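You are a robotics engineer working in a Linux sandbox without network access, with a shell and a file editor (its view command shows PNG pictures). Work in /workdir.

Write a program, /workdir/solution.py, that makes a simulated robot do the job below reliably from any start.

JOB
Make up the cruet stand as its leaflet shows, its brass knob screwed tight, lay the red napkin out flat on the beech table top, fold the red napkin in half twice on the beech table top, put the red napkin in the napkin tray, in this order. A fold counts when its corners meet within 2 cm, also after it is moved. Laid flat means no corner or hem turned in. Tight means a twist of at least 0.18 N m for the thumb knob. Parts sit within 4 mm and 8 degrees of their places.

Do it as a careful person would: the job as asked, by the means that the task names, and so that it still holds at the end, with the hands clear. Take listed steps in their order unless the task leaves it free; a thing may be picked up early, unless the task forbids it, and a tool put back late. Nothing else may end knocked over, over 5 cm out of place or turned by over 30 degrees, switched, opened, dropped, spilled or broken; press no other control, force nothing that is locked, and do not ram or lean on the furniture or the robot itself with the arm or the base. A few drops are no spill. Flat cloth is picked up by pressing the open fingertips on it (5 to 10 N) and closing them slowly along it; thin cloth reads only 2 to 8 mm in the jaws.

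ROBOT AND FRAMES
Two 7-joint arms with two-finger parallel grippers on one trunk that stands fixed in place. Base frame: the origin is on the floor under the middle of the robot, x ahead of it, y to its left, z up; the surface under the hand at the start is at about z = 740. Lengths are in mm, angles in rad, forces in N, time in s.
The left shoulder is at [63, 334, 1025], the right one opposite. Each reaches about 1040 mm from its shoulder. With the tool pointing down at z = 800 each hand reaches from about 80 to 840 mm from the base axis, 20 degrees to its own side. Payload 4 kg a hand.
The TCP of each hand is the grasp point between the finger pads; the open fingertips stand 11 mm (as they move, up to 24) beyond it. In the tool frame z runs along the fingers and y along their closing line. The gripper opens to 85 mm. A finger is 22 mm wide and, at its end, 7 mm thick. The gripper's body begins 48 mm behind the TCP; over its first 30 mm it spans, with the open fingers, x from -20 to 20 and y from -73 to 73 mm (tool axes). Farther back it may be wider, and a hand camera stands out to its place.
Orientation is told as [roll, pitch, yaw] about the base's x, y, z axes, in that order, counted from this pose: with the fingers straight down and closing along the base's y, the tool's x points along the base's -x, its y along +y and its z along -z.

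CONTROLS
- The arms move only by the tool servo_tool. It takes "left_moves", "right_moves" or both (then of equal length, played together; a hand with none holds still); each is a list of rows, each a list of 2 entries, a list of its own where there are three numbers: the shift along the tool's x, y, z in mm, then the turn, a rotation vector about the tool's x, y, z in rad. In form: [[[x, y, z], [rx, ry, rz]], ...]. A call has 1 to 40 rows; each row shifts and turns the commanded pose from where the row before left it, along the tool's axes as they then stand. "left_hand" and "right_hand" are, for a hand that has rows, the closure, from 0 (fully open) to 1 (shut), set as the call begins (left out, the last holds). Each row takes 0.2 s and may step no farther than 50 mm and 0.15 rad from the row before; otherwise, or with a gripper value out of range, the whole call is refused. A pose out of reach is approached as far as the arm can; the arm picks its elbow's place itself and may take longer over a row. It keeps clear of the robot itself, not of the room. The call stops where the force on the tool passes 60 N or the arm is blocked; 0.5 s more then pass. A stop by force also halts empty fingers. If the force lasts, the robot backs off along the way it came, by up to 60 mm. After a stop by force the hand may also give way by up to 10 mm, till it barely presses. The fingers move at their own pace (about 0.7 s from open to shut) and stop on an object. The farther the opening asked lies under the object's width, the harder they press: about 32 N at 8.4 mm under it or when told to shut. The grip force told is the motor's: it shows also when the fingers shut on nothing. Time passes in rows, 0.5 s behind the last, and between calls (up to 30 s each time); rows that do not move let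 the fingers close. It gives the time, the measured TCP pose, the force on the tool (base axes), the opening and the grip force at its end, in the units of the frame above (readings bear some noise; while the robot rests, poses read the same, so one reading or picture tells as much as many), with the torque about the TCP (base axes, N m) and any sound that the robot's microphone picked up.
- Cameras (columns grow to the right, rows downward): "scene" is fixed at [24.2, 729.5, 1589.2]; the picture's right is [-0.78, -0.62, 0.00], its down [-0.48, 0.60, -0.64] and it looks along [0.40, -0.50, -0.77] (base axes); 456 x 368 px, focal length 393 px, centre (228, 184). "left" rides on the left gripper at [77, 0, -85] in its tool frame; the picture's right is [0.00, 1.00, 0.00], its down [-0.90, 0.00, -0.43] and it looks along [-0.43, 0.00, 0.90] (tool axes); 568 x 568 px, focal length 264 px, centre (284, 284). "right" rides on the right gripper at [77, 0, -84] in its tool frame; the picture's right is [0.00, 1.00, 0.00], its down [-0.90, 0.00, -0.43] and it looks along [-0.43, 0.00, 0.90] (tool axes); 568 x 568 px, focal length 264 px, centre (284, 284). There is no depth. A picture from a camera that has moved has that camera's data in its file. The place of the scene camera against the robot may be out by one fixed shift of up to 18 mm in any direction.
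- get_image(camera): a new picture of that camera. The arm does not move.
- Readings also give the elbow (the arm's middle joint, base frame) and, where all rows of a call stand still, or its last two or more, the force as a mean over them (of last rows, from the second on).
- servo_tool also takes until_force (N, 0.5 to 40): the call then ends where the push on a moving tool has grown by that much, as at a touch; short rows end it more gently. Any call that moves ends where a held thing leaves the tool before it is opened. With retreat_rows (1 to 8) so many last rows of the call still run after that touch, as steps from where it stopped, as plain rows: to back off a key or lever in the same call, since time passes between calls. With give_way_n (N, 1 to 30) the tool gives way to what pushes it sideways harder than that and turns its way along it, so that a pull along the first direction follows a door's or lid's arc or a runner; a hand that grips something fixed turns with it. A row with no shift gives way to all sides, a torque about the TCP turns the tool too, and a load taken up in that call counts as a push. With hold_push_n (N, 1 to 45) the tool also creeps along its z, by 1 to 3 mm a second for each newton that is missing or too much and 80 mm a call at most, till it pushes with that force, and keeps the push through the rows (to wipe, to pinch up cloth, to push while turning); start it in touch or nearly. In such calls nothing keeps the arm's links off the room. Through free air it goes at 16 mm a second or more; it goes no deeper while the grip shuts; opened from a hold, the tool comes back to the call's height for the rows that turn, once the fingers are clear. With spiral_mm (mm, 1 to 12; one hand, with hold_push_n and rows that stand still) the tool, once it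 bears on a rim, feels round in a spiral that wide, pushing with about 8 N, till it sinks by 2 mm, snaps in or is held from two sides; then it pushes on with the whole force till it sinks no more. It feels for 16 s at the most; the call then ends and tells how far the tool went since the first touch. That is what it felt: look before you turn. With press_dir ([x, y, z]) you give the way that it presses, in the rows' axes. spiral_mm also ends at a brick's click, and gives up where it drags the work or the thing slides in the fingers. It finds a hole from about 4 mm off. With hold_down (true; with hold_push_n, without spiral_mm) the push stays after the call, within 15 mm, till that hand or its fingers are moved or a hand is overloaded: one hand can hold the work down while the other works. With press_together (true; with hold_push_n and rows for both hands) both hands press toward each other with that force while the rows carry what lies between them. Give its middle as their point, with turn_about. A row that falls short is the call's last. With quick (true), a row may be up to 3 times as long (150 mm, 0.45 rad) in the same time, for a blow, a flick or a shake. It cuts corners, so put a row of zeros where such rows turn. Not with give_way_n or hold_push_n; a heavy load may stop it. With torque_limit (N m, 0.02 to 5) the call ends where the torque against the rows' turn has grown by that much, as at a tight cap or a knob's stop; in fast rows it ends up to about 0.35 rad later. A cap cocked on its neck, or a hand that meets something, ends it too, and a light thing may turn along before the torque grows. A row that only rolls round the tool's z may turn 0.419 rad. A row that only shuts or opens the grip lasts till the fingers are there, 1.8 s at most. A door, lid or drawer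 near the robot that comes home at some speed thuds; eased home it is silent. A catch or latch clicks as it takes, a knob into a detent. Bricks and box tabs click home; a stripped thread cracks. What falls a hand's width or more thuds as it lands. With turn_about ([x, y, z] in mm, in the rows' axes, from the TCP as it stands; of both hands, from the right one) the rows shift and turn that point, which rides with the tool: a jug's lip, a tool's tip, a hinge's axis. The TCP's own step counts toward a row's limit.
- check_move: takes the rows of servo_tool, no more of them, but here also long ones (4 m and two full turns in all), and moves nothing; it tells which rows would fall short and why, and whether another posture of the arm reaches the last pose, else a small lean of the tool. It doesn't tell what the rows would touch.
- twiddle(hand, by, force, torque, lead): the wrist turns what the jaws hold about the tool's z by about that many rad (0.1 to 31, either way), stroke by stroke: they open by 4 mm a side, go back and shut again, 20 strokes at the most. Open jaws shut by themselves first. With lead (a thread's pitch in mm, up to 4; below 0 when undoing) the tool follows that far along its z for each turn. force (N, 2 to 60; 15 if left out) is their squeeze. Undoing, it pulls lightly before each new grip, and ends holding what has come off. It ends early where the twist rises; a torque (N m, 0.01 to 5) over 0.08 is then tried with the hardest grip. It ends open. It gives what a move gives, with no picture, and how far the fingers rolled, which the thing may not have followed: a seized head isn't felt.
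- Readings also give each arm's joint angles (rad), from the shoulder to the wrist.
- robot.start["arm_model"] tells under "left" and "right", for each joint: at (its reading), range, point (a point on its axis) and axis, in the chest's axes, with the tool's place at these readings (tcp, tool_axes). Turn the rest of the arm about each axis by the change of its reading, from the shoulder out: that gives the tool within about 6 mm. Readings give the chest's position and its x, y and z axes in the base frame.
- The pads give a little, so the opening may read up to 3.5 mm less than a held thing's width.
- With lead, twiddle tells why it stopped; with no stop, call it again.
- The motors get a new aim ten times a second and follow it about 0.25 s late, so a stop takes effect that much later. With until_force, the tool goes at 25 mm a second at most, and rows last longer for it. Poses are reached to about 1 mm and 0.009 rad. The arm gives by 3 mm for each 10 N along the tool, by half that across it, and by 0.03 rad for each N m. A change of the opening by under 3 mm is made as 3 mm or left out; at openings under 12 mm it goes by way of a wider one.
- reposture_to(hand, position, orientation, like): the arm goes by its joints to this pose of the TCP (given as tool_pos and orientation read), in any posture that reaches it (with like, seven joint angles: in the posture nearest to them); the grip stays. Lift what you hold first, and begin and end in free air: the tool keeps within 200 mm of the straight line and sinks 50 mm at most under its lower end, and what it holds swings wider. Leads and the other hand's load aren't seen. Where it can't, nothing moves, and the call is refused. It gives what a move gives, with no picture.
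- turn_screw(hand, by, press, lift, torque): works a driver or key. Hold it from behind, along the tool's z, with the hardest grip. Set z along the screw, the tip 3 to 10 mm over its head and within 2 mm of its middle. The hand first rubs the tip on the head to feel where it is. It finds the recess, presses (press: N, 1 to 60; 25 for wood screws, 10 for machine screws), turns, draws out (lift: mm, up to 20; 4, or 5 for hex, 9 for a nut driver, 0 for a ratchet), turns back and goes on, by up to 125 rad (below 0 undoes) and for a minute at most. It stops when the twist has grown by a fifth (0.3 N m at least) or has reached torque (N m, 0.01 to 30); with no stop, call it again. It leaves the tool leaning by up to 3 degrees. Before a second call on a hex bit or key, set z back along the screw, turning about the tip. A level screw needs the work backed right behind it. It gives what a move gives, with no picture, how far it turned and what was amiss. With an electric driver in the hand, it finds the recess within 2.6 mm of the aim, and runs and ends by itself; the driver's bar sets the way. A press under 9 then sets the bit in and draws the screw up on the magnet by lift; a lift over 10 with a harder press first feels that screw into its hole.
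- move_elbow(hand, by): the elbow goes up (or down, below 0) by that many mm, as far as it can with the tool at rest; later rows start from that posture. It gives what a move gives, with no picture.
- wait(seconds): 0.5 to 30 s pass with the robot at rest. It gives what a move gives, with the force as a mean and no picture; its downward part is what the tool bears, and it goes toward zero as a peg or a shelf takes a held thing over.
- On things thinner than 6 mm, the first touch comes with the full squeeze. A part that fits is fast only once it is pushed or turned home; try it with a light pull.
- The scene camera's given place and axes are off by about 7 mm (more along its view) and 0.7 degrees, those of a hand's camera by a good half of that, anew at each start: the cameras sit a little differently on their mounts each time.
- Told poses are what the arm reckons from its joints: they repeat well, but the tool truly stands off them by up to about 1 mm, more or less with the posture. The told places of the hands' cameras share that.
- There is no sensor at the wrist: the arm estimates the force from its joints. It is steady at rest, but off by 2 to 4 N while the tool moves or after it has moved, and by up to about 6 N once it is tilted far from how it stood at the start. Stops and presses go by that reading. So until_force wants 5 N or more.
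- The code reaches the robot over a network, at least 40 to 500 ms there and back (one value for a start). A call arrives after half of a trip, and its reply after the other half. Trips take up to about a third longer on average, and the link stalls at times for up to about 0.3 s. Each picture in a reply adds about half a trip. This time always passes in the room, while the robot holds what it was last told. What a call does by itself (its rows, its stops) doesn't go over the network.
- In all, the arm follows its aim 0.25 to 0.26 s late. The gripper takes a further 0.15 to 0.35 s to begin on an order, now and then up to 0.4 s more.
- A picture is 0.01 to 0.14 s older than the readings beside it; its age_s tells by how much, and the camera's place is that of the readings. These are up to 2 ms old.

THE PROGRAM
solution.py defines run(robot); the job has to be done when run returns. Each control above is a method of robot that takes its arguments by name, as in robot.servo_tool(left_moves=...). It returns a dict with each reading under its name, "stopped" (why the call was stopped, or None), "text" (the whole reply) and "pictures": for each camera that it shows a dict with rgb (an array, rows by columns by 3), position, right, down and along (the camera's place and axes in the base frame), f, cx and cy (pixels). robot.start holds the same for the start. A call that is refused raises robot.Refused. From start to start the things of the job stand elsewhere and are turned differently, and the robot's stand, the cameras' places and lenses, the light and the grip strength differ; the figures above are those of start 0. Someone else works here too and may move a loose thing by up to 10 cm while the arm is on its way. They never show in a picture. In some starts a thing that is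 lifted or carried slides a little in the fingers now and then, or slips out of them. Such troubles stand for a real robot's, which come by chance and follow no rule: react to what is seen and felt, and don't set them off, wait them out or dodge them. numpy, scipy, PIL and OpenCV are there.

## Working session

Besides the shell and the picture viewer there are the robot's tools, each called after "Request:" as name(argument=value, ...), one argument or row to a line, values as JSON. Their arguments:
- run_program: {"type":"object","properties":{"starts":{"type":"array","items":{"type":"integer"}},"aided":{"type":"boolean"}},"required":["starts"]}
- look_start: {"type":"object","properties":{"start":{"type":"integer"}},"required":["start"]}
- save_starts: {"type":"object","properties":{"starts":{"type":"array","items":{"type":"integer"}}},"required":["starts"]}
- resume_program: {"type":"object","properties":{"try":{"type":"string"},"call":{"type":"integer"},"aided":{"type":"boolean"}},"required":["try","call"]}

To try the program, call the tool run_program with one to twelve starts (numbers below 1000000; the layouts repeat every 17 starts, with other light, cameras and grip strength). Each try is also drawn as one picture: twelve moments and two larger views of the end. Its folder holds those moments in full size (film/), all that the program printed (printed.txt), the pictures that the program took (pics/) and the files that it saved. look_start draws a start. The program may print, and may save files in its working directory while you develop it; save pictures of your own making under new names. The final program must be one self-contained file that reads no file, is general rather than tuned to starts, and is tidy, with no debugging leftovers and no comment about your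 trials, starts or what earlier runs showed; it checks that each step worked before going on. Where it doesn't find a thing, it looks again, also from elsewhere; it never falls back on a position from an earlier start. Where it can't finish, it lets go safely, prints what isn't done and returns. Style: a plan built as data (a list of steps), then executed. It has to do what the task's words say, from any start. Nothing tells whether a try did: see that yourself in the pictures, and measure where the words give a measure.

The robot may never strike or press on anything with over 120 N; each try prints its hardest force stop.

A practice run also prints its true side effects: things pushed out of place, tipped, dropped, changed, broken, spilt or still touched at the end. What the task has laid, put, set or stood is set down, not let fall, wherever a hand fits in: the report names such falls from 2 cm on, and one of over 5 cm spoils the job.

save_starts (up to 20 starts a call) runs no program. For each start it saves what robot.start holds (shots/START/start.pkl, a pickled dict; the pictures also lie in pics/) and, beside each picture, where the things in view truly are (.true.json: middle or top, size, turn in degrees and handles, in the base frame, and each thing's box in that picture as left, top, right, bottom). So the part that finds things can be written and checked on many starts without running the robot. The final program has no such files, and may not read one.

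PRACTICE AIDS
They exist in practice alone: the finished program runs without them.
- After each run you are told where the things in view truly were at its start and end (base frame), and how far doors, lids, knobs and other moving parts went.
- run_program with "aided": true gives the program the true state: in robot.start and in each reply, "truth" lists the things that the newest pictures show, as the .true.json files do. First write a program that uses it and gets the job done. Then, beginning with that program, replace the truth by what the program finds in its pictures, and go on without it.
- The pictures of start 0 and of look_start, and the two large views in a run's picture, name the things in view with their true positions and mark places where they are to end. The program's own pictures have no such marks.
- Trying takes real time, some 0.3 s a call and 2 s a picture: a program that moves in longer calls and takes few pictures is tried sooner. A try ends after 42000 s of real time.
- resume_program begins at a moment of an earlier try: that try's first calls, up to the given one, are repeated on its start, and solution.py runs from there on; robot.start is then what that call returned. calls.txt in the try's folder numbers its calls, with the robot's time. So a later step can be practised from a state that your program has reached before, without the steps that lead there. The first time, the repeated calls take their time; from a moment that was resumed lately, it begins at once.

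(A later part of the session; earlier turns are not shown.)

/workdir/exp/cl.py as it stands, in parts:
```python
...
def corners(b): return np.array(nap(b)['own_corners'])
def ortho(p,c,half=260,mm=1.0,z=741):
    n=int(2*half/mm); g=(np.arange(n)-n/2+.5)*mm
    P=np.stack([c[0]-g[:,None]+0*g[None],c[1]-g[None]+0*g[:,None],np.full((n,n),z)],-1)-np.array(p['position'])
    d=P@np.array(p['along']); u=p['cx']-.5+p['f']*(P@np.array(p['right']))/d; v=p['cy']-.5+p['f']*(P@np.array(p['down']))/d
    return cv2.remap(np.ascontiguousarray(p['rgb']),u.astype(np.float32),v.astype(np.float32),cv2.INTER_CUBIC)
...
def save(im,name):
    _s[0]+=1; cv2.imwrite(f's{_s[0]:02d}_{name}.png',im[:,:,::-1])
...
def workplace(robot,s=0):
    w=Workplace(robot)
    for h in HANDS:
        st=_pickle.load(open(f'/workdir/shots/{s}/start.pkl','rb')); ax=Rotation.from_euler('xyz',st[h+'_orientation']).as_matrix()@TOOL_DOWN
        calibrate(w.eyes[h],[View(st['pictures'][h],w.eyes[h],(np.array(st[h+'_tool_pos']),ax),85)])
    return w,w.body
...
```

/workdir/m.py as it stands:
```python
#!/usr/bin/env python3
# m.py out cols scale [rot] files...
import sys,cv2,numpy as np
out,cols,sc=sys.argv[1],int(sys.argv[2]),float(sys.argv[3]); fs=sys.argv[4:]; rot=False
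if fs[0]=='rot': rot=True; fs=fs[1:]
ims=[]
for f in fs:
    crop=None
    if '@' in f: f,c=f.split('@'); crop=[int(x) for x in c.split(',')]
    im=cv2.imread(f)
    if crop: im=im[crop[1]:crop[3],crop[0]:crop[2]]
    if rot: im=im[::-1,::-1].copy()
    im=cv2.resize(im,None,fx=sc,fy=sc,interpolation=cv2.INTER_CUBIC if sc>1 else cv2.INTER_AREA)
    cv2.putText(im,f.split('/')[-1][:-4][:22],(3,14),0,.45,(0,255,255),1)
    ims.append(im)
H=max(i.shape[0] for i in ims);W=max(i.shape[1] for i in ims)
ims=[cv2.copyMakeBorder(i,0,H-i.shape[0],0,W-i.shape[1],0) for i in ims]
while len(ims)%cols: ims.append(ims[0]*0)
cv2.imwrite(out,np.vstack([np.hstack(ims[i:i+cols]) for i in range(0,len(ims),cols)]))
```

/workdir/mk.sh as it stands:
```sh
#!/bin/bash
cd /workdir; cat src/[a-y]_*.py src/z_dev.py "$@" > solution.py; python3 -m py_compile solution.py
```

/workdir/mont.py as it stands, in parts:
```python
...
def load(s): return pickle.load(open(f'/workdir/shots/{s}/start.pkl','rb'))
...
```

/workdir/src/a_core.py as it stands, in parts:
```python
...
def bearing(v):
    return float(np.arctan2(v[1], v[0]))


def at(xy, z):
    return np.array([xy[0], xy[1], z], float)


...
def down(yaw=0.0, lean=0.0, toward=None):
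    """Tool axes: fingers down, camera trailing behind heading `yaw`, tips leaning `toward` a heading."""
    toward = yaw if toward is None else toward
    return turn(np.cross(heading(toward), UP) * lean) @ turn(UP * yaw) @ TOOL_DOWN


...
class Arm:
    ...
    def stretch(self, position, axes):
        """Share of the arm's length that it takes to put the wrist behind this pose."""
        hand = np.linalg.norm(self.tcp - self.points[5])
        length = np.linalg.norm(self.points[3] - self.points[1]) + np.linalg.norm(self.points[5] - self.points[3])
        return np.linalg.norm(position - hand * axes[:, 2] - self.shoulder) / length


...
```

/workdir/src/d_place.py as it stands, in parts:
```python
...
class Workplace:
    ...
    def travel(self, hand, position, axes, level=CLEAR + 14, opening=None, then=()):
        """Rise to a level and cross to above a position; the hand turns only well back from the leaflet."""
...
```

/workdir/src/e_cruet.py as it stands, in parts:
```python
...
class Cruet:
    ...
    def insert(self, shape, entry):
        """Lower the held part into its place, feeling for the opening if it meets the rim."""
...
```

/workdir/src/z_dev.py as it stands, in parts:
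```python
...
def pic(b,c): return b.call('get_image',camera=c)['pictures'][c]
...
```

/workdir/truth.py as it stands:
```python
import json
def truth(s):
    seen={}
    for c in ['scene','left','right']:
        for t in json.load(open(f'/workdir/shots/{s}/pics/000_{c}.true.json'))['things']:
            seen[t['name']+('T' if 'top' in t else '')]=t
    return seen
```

View /workdir/runs/008_start0/film.png

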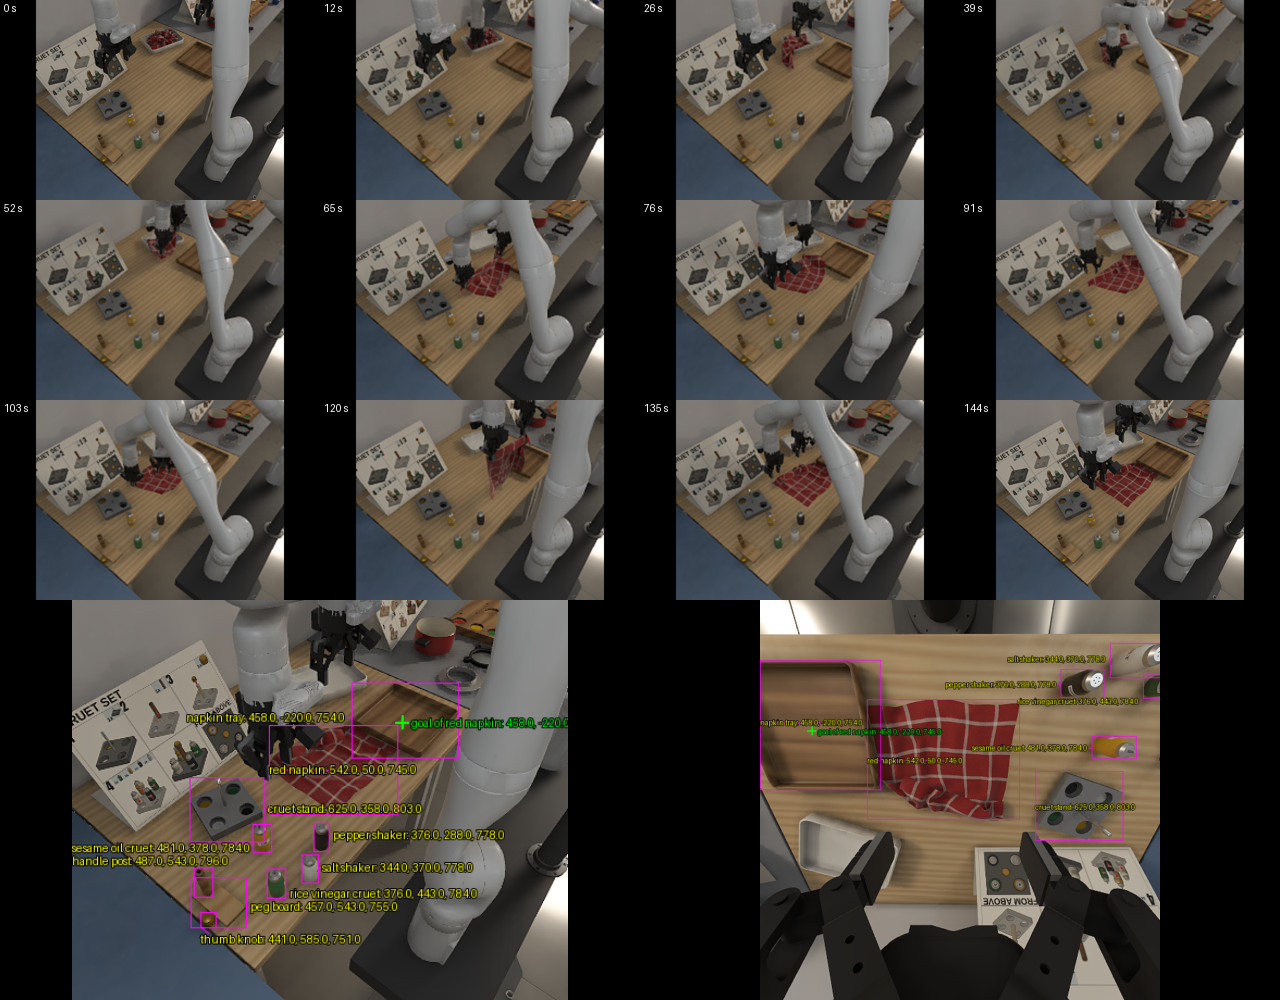

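```bash
cd /workdir; cat > /tmp/heap.py <<'P'
import sys; sys.path.insert(0,'/workdir')
from dv import *
from truth import truth
ims=[]
for s in range(17):
    st=pickle.load(open(f'/workdir/shots/{s}/start.pkl','rb'))
    T=truth(s)['red napkin']
    if isinstance(T,list): T=T[0]
    C=np.array(T['own_corners']); c=np.array(T['centre'])
    tr=truth(s)['napkin tray']
    if isinstance(tr,list): tr=tr[0]
    print(s,c.astype(int).tolist(),'yaw',round(np.degrees(bearing(C[3]-C[1]))),C[:,:2].astype(int).tolist(),T['lies_open'],T['top_z'],tr.get('centre',tr.get('top')))
P
python3 /tmp/heap.py; ls runs/00[2-8]_start*/pics | head -80 | tr '\n' ' '; grep -v "^#" runs/008_start0/log.txt | head; cat runs/008_start0/log.txt | cut -c1-230 | head -42
```

```text
0 [765, -213, 770] yaw 22 [[749, -84], [663, -251], [801, -341], [862, -172]] 0.32 801.0 [458.0, -220.0, 754.0]
1 [741, -239, 770] yaw 44 [[677, -126], [661, -313], [822, -345], [815, -165]] 0.33 801.0 [508.0, -270.0, 754.0]
2 [774, -150, 770] yaw 48 [[703, -42], [700, -229], [863, -250], [843, -71]] 0.32 801.0 [458.0, -220.0, 754.0]
3 [733, -199, 770] yaw 12 [[739, -69], [627, -219], [747, -331], [835, -175]] 0.32 801.0 [408.0, -220.0, 754.0]
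4 [661, -243, 770] yaw 37 [[610, -124], [573, -307], [730, -357], [742, -178]] 0.32 801.0 [408.0, -270.0, 754.0]
5 [753, -267, 770] yaw 21 [[737, -138], [651, -304], [788, -395], [850, -227]] 0.32 801.0 [458.0, -320.0, 754.0]
6 [812, -315, 770] yaw 10 [[823, -186], [705, -331], [821, -448], [915, -295]] 0.32 801.0 [458.0, -370.0, 754.0]
7 [789, -300, 770] yaw 46 [[721, -189], [712, -376], [874, -402], [860, -223]] 0.32 801.0 [508.0, -270.0, 754.0]
8 [842, -280, 770] yaw 75 [[729, -217], [812, -384], [966, -328], [867, -178]] 0.32 801.0 [558.0, -320.0, 754.0]
9 [860, -357, 770] yaw 76 [[746, -296], [832, -462], [985, -403], [883, -255]] 0.32 801.0 [508.0, -370.0, 754.0]
10 [722, -320, 770] yaw 33 [[682, -197], [629, -377], [782, -439], [809, -262]] 0.32 801.0 [458.0, -370.0, 754.0]
11 [721, -228, 770] yaw 30 [[686, -103], [625, -281], [775, -350], [810, -174]] 0.32 801.0 [408.0, -320.0, 754.0]
12 [719, -308, 770] yaw 17 [[713, -179], [615, -338], [746, -439], [819, -275]] 0.32 801.0 [408.0, -320.0, 754.0]
13 [766, -114, 770] yaw 28 [[735, 12], [669, -163], [816, -238], [857, -63]] 0.32 801.0 [508.0, -220.0, 754.0]
14 [799, -371, 770] yaw 10 [[808, -242], [691, -388], [808, -504], [901, -351]] 0.32 801.0 [508.0, -370.0, 754.0]
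15 [724, -161, 770] yaw 61 [[630, -71], [669, -254], [833, -237], [773, -68]] 0.31 801.0 [458.0, -270.0, 754.0]
16 [793, -384, 770] yaw 39 [[738, -266], [707, -451], [866, -495], [872, -315]] 0.31 801.0 [558.0, -420.0, 754.0]
runs/002_start0/pics: 000_left.json 000_left.png 000_right.json 000_right.png 000_scene.json 000_scene.png 002_left.json 002_left.png 004_left.json 004_left.png 007_left.json 007_left.png 009_left.json 009_left.png 011_left.json 011_left.png 014_left.json 014_left.png 017_right.json 017_right.png  runs/003_start0/pics: 000_left.json 000_left.png 000_right.json 000_right.png 000_scene.json 000_scene.png 011_right.json 011_right.png 015_right.json 015_right.png 016_scene.json 016_scene.png 018_right.json 018_right.png 019_scene.json 019_scene.png 020_left.json 020_left.png 025_right.json 025_right.png  runs/004_start0/pics: 000_left.json 000_left.png 000_right.json 000_right.png 000_scene.json 000_scene.png 009_right.json 009_right.png 012_right.json 012_right.png 014_right.json 014_right.png 019_left.json 019_left.png 021_left.json 021_left.png 023_left.json 023_left.png 026_left.json 026_left.png 028_left.json 028_left.png 031_left.json 031_left.png  runs/005_start0/pics: 000_left.json 000_left.png 000_right.json 000_right.png 000_scene.json 000_scene.png 002_right.json 002_right.png 005_right.json sep 227.5
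#1   pic right [[652.0, 218.0, 745.0], [547.0, -53.0, 741.0], [538.0, -149.0, 746.0], [488.0, 92.0, 741.0]] 0.63
#2 84.0 servo R6 [450.7, -150.8, 1000.7] [0.0, 0.0, 0.0] q[1.6, 0.2, 1.2, 2.5] F[1, -1, -1] w85.1 g0.0  [1s] 
#3 90.8 servo L30 [641.0, 195.0, 861.5] [-0.0, -0.0, 2.22] q[1.2, -0.1, 1.1, 0.7] F[-1, 0, 0] w39.9 g0.1  [4s] 
#4 93.8 servo R7 [512.8, 94.3, 860.1] [-0.0, 0.0, -0.91] q[1.0, 0.2, 1.2, 1.4] F[1, 0, -1] w40.3 g0.1  [2s] 
#5 95.1 servo L2 [638.9, 192.2, 774.9] [-0.0, -0.0, 2.23] q[1.3, -0.1, 0.9, 0.7] F[0, 0, -1] w39.9 g0.0  [1s] 
#6 96.8 servo L1 [639.9, 192.8, 764.2] [-0.0, -0.0, 2.23] q[1.3, -0.1, 0.9, 0.7] F[0, 1, 2] w39.9 g0.6 stopped in row 1 (left hand): the force on the tool changed by as much as w [3s] 
#7 103.0 servo L3 [640.3, 191.7, 765.7] [-0.0, 0.0, 2.22] q[1.3, -0.1, 0.9, 0.7] F[-1, 0, 6] w2.0 g5.6  [19s] 
#8 104.1 servo R2 [512.3, 94.7, 774.9] [-0.0, -0.0, -0.91] q[1.1, 0.2, 1.0, 1.4] F[1, -1, 1] w40.3 g0.1  [3s] 
#9 105.8 servo R1 [513.4, 94.7, 763.6] [-0.0, -0.0, -0.91] q[1.1, 0.2, 1.0, 1.4] F[-1, -1, 2] w40.3 g0.5 stopped in row 1 (right hand): the force on the tool changed by as much as  [5s] 
#10 112.0 servo R3 [513.0, 95.1, 765.3] [0.0, 0.0, -0.91] q[1.1, 0.2, 1.0, 1.4] F[-1, -2, 6] w6.9 g14.9  [24s] 
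#11 114.1 servo L6 [639.9, 192.1, 896.4] [-0.0, 0.01, 2.22] q[1.2, -0.1, 1.2, 0.7] F[0, 0, -1] w2.0 g4.9 R6 [512.5, 94.1, 891.9] [-0.0, 0.0, -0.91] q[1.0, 0.2, 1.3, 1.4] F[-1, -2, 1] w1.7 g31.7  [8s] 
#12 117.3 servo L11 [393.3, 153.8, 1069.9] [0.0, 0.01, 3.14] q[1.6, -0.0, 1.4, -0.4] F[0, 1, 0] w2.0 g5.2 R11 [394.7, 6.9, 1068.2] [-0.0, 0.0, -0.0] q[1.3, 0.2, 1.5, 2.2] F[-1, -2, 2] w1.7 g31.3  [11s] 
#13 120.2 servo L6 [394.8, 193.3, 1070.3] [0.0, -0.0, 3.14] q[1.6, -0.0, 1.4, -0.3] F[-1, -2, -1] w1.7 g31.9 R6 [394.4, -34.2, 1068.8] [0.0, 0.0, -0.0] q[1.4, 0.2, 1.4, 2.3] F[-1, 1, 0] w1.7 g31.9 stopped in row 6 (right hand): th
sep 227.5
#14   pic left [[381.0, 191.0, 1035.0], [405.0, 186.0, 794.0], [365.0, -70.0, 799.0], [350.0, -32.0, 994.0]] 0.17
#15 122.9 servo L4 [315.9, 186.7, 1059.5] [-0.0, -0.0, -3.14] q[1.8, 0.0, 1.3, -0.5] F[0, 0, -1] w1.7 g31.6 R4 [316.1, -25.8, 1059.3] [-0.0, -0.0, 0.0] q[1.6, 0.1, 1.4, 2.1] F[0, 0, 2] w1.7 g31.6  [8s] 
#16 125.0 servo L7 [398.8, 187.2, 967.4] [-0.0, -0.0, -3.14] q[1.9, -0.0, 1.1, -0.3] F[0, 0, 0] w1.7 g32.0 R7 [399.0, -25.6, 967.9] [-0.0, -0.0, 0.0] q[1.6, 0.2, 1.2, 2.2] F[-2, -1, -1] w1.7 g32.1  [7s] 
#17 128.0 servo L10 [526.3, 188.3, 825.0] [-0.0, 0.0, -3.14] q[1.7, -0.1, 0.8, -0.2] F[0, 2, 0] w1.7 g31.4 R10 [527.3, -25.2, 824.6] [-0.0, -0.0, 0.0] q[1.4, 0.4, 1.0, 2.3] F[-2, -2, 1] w1.7 g32.3  [12s] 
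#18 129.7 servo L5 [600.7, 186.2, 779.2] [-0.0, -0.0, -3.14] q[1.4, -0.2, 0.9, -0.1] F[0, 0, 0] w1.7 g32.0 R5 [601.0, -25.9, 778.8] [0.0, -0.0, 0.0] q[1.1, 0.4, 1.0, 2.4] F[0, -2, 1] w1.7 g31.6  [8s] 
#19 131.1 servo L3 [625.8, 186.0, 770.5] [-0.0, 0.0, -3.14] q[1.3, -0.2, 0.9, -0.1] F[-2, 1, 3] w1.7 g31.7 R3 [626.5, -24.4, 770.8] [0.0, -0.0, 0.01] q[1.0, 0.4, 1.1, 2.4] F[-2, -2, 5] w1.7 g31.4  [6s] 
#20 134.3 servo L1 [625.4, 186.0, 767.5] [-0.0, 0.0, -3.14] q[1.3, -0.2, 0.9, -0.1] F[0, 1, -1] w44.9 g0.1 R1 [626.6, -24.0, 772.7] [0.0, -0.0, 0.01] q[1.0, 0.4, 1.1, 2.4] F[-1, -1, 1] w45.2 g0.0  [11s] 
#21 135.5 servo L2 [625.5, 186.7, 848.5] [-0.0, 0.0, -3.14] q[1.3, -0.2, 1.1, -0.1] F[0, 0, 0] w44.9 g0.0 R2 [626.2, -25.6, 846.9] [0.0, -0.0, 0.0] q[0.9, 0.4, 1.2, 2.5] F[-2, -2, 0] w45.2 g0.1  [3s] 
#22 140.8 servo L23 [400.3, 379.9, 1080.8] [0.0, 0.0, 0.0] q[1.7, -0.1, 1.4, -2.9] F[-1, 1, 1] w44.9 g0.1  [4s] 
#23 143.8 servo R7 [498.9, 80.8, 1059.8] [-0.0, 0.0, 0.0] q[0.7, 0.3, 1.7, 2.3] F[0, 0, 0] w85.1 g0.1  [2s] 
#24   pic right [[613.0, 176.0, 756.0], [404.0, 196.0, 742.0], [408.0, -102.0, 741.0], [551.0, -46.0, 741.0]] 0.69
```

```bash
cd /workdir; cat > exp/i1.py <<'P'
def run(robot):
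    w,b=workplace(robot); pic(b,'right'); C=corners(b); c=C.mean(0)
    def shot(name,target,height,lean,half):
        yaw=bearing(target-b.arms['right'].shoulder)
        R=down(yaw,lean); look=R@np.array([-.43,0,.9]); cam=at(target,770)-look*height
        p=cam-R@np.array([77,0,-84.]); print(name,p.round(),b.arms['right'].stretch(p,R))
        w.travel('right',p,R,opening=85); q=pic(b,'right'); im=ortho(q,target,half,half/260,765)
        for i,k in enumerate(C):
            u=(int(260+(target[1]-k[1])*260/half),int(260+(target[0]-k[0])*260/half)); cv2.circle(im,u,2,(0,255,255),-1); cv2.putText(im,str(i),(u[0]+4,u[1]-4),0,.5,(0,255,255),1)
        save(im,name)
    shot('a',c,260,0.0,170); shot('b',c,260,0.4,170)
P
./mk.sh exp/cl.py exp/i1.py
```

```text
(no output)
```

Request:
run_program(
  starts=[0,15],
  aided=true,
)

```text
start 0: the program ran to its end; ended at 14 s after 6 calls; force stops 0; side effects: none; picture: runs/086_start0/film.png
truly, at the start (base frame, mm): cruet stand middle [625.0, 358.0, 803.0], turned -108.0 degrees; handle post middle [487.0, 543.0, 796.0], turned -90.0 degrees; salt shaker middle [344.0, 370.0, 778.0], turned -42.0 degrees; pepper shaker middle [376.0, 288.0, 778.0], turned 62.0 degrees; sesame oil cruet middle [481.0, 378.0, 784.0], turned -110.0 degrees; rice vinegar cruet middle [376.0, 443.0, 784.0], turned -11.0 degrees; thumb knob middle [441.0, 585.0, 751.0], turned -153.0 degrees; red napkin middle [765.0, -213.0, 770.0], its own corners [[749.0, -84.0, 759.0], [663.0, -251.0, 756.0], [801.0, -341.0, 757.0], [862.0, -172.0, 757.0]], 32% lying open; beech table top top [648.0, 100.0, 740.0], turned -90.0 degrees; napkin tray top [458.0, -220.0, 745.0], turned -90.0 degrees; napkin tray middle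 [458.0, -220.0, 754.0], turned -90.0 degrees; peg board middle [457.0, 543.0, 755.0], turned -90.0 degrees; leaflet middle [848.0, 332.0, 873.0], turned -89.0 degrees
truly, at the end (base frame, mm): cruet stand middle [625.0, 358.0, 803.0], turned -108.0 degrees; handle post middle [487.0, 543.0, 796.0], turned -90.0 degrees; salt shaker middle [344.0, 370.0, 778.0], turned -42.0 degrees; pepper shaker middle [376.0, 288.0, 778.0], turned 62.0 degrees; sesame oil cruet middle [481.0, 378.0, 784.0], turned -110.0 degrees; rice vinegar cruet middle [376.0, 443.0, 784.0], turned -11.0 degrees; thumb knob middle [441.0, 585.0, 751.0], turned -153.0 degrees; red napkin middle [765.0, -213.0, 770.0], its own corners [[749.0, -84.0, 759.0], [663.0, -251.0, 756.0], [801.0, -341.0, 757.0], [862.0, -172.0, 757.0]], 32% lying open; beech table top top [648.0, 100.0, 740.0], turned -90.0 degrees; napkin tray top [458.0, -220.0, 745.0], turned -90.0 degrees; linen basket middle [764.0, -214.0, 758.0], turned -111.0 degrees; napkin tray middle [458.0, -220.0, 754.0], turned -90.0 degrees; peg board middle [457.0, 543.0, 755.0], turned -90.0 degrees; leaflet middle [848.0, 332.0, 873.0], turned -89.0 degrees; enamel pot middle [598.0, -635.0, 781.0], turned -90.0 degrees
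a [ 734. -218.  920.] 0.9709861437734029
b [ 680. -228.  895.] 0.7219762918773656

start 15: the program ran to its end; ended at 5 s after 5 calls; force stops 0; side effects: none; picture: runs/086_start15/film.png
truly, at the start (base frame, mm): cruet stand middle [669.0, 289.0, 803.0], turned 38.0 degrees; handle post middle [435.0, 493.0, 796.0], turned -93.0 degrees; salt shaker middle [427.0, 377.0, 778.0], turned -131.0 degrees; pepper shaker middle [499.0, 169.0, 778.0], turned 22.0 degrees; sesame oil cruet middle [603.0, 469.0, 784.0], turned -74.0 degrees; rice vinegar cruet middle [436.0, 311.0, 784.0], turned -118.0 degrees; thumb knob middle [355.0, 541.0, 751.0], turned 91.0 degrees; red napkin middle [724.0, -161.0, 770.0], its own corners [[630.0, -71.0, 759.0], [669.0, -254.0, 756.0], [833.0, -237.0, 757.0], [773.0, -68.0, 757.0]], 31% lying open; beech table top top [648.0, 50.0, 740.0], turned -90.0 degrees; napkin tray top [458.0, -270.0, 745.0], turned -90.0 degrees; napkin tray middle [458.0, -270.0, 754.0], turned -90.0 degrees; linen basket middle [723.0, -162.0, 758.0], turned -72.0 degrees; peg board middle [405.0, 495.0, 755.0], turned -94.0 degrees
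truly, at the end (base frame, mm): cruet stand middle [669.0, 289.0, 803.0], turned 38.0 degrees; handle post middle [435.0, 493.0, 796.0], turned -93.0 degrees; salt shaker middle [427.0, 377.0, 778.0], turned -131.0 degrees; pepper shaker middle [499.0, 169.0, 778.0], turned 22.0 degrees; sesame oil cruet middle [603.0, 469.0, 784.0], turned -74.0 degrees; rice vinegar cruet middle [436.0, 311.0, 784.0], turned -118.0 degrees; thumb knob middle [355.0, 541.0, 751.0], turned 91.0 degrees; red napkin middle [724.0, -161.0, 770.0], its own corners [[630.0, -71.0, 759.0], [669.0, -254.0, 756.0], [833.0, -237.0, 757.0], [773.0, -68.0, 757.0]], 31% lying open; beech table top top [648.0, 50.0, 740.0], turned -90.0 degrees; napkin tray top [458.0, -270.0, 745.0], turned -90.0 degrees; linen basket middle [723.0, -162.0, 758.0], turned -72.0 degrees; napkin tray middle [458.0, -270.0, 754.0], turned -90.0 degrees; peg board middle [405.0, 495.0, 755.0], turned -94.0 degrees
a [ 693. -166.  920.] 0.9318639005481096
b [ 639. -181.  895.] 0.6829647743253502
```

```bash
cd /workdir; python3 m.py v/a.png 2 1.0 runs/086_*/s0*.png
```

```text
(no output)
```

View /workdir/v/a.png

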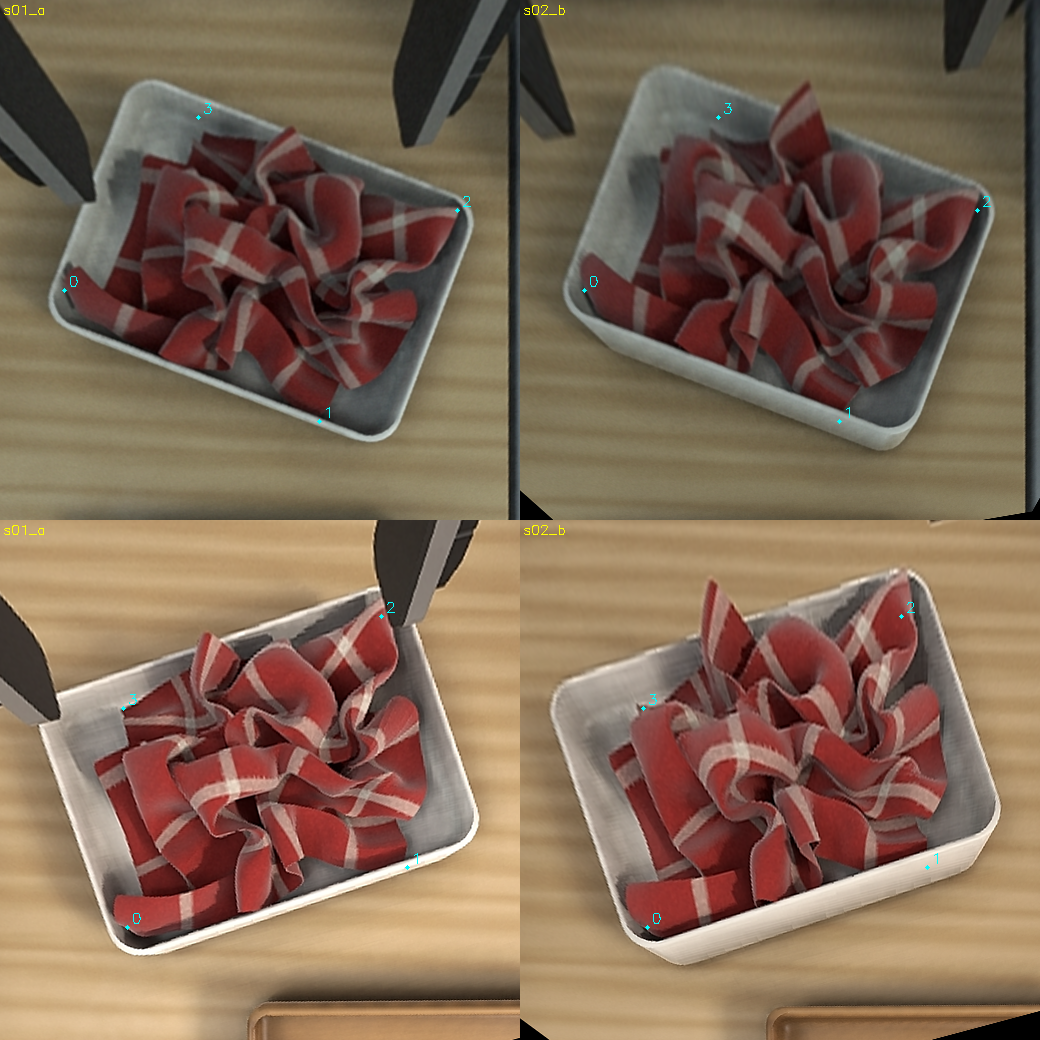

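```bash
cd /workdir; sed -n '/^def run/,$p' runs/007_start0/solution.py; grep -n "^def " runs/007_start0/solution.py | tail -12; sed -n '/^def pinch(/,/^def run/p' runs/007_start0/solution.py | head -70; for s in 0 13 9; do grep -v "servo" runs/007_start$s/log.txt | cut -c1-200; done
```

```text
def run(robot):
    b=Body(robot); T=tab(b); n=thing(b,'red napkin'); c=np.array(n['centre']); C=corners(b)
    by=bearing(C[0]-c)-np.arctan2(113,-64); ex,ey=heading(by),heading(by+np.pi/2)
    h='right'
    g=c+ex*-58+ey*80
    pinch(b,h,g,by,755,op=36)
    b.shift(h,[0,0,60])
    g1=c+ex*-60+ey*-55
    dest=g1+unit(ey-0.35*ex)*270
    b.go(h,at(dest,830),lean_for(b,h,at(dest,830),bearing(-b.aim[h][1][:,0])),step=25); b.go(h,at(dest+ey*10,772),step=25)
    b.jaws(h,40); b.shift(h,[0,0,60])
    top_view(b,h,dest); C=corners(b)
    b.go(h,at(C[1],900),lean_for(b,h,at(C[1],900),0)); pic(b,h)
    yl=pinch(b,'left',C[0]+unit(at(c-C[0],0))*20,0)
    yr=pinch(b,'right',C[1]+ex*22+ey*14,by,755,op=30)
    b.move({h:(b.aim[h][0]+[-60,0,120],None) for h in HANDS},step=25)
    ctr=T+[-150,-30,0]
    yl,yr=[0 if np.cos(y)>0 else np.pi for y in (yl,yr)]
    two_lay(b,ctr,yl,yr)
    park(b,'left'); top_view(b,'right',ctr)
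247:def _init2(self,robot):
253:def thing(b,name):
256:def pic(b,c): return b.call('get_image',camera=c)['pictures'][c]
257:def tab(b):
260:def corners(b): return np.array(thing(b,'red napkin')['own_corners'])
261:def lean_for(b,h,p,yaw,lim=0.96):
267:def best_yaw(b,h,p,yaws):
269:def pinch(b,h,xy,yaw,z=740,op=40):
278:def top_view(b,h,c,z=1030):
281:def park(b,h):
284:def two_lay(b,ctr,yl,yr,S=285,sep=230):
299:def run(robot):
def pinch(b,h,xy,yaw,z=740,op=40):
    yaw=best_yaw(b,h,at(xy,z+80),[yaw,yaw+np.pi])
    R=lean_for(b,h,at(xy,z+80),yaw)
    tipp=at(xy,z)
    b.go(h,tipp-R[:,2]*90,R,opening=op,unwind=True)
    b.go(h,tipp-R[:,2]*35,R)
    b.go(h,tipp-R[:,2]*10,until_force=6)
    b.jaws(h,0,rows=3,hold_push_n=6)
    return yaw
def top_view(b,h,c,z=1030):
    o='left' if h=='right' else 'right'
    p=np.array([min(c[0],560),c[1],z]); b.go(h,p,lean_for(b,h,p,0),opening=85,unwind=True); return pic(b,h)
def park(b,h):
    s=1 if h=='left' else -1
    b.go(h,[400,s*380,1080],down(0),unwind=True)
def two_lay(b,ctr,yl,yr,S=285,sep=230):
    # hands hold an edge; lay toward +x
    x0=ctr[0]-S/2
    def both(x,z,sep,lean=0,**k):
        return b.move({'left':([x,ctr[1]+sep/2,z],down(yl,lean,0)),'right':([x,ctr[1]-sep/2,z],down(yr,lean,0))},**k)
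    both(x0+40,1090,sep-40,step=30)
    both(x0+40,1090,sep+90,step=10,until_force=5)
    s=b.pose('left')[0][1]-b.pose('right')[0][1]; log('sep',s); pic(b,'left')
    s-=8
    both(x0,740+S+30,s,step=25)
    both(x0+S*0.15,740+S*0.85,s,step=20)
    both(x0+S*0.6,740+S*0.4,s,step=20)
    both(x0+S-5,772,s,step=20)
    b.play({h:[b.aim[h]] for h in HANDS},{h:40 for h in HANDS})
    b.move({h:(b.aim[h][0]+[15,0,80],None) for h in HANDS})
def run(robot):
#11   pic right [[645.0, 20.0, 741.0], [687.0, -212.0, 760.0], [801.0, -291.0, 757.0], [833.0, -116.0, 757.0]] 0.38
#13   pic right [[645.0, 20.0, 741.0], [687.0, -212.0, 760.0], [801.0, -291.0, 757.0], [833.0, -116.0, 757.0]] 0.38
sep 314.9
#25   pic left [[386.0, 251.0, 1043.0], [393.0, -32.0, 962.0], [431.0, -149.0, 917.0], [393.0, 126.0, 837.0]] 0.18
#34   pic right [[652.0, 218.0, 745.0], [547.0, -53.0, 741.0], [538.0, -149.0, 746.0], [488.0, 92.0, 741.0]] 0.63
#11   pic right [[645.0, 147.0, 741.0], [685.0, -102.0, 757.0], [786.0, -197.0, 757.0], [840.0, -34.0, 757.0]] 0.37
#13   pic right [[645.0, 147.0, 741.0], [685.0, -102.0, 757.0], [786.0, -197.0, 757.0], [840.0, -34.0, 757.0]] 0.37
sep 287.5
#25   pic left [[436.0, 208.0, 1054.0], [458.0, -10.0, 968.0], [447.0, -148.0, 961.0], [455.0, 103.0, 827.0]] 0.16
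#34   pic right [[696.0, 214.0, 757.0], [605.0, -27.0, 746.0], [607.0, -166.0, 757.0], [466.0, 106.0, 741.0]] 0.67
#11   pic right [[625.0, -268.0, 814.0], [806.0, -417.0, 757.0], [931.0, -384.0, 757.0], [809.0, -258.0, 758.0]] 0.35
#13   pic right [[625.0, -268.0, 814.0], [806.0, -417.0, 757.0], [931.0, -384.0, 757.0], [809.0, -258.0, 758.0]] 0.35
sep 246.8
#25   pic left [[466.0, 7.0, 1058.0], [418.0, -190.0, 976.0], [470.0, -234.0, 892.0], [452.0, 46.0, 858.0]] 0.19
#34   pic right [[695.0, -18.0, 756.0], [597.0, -195.0, 742.0], [567.0, -250.0, 749.0], [533.0, 41.0, 780.0]] 0.56
```

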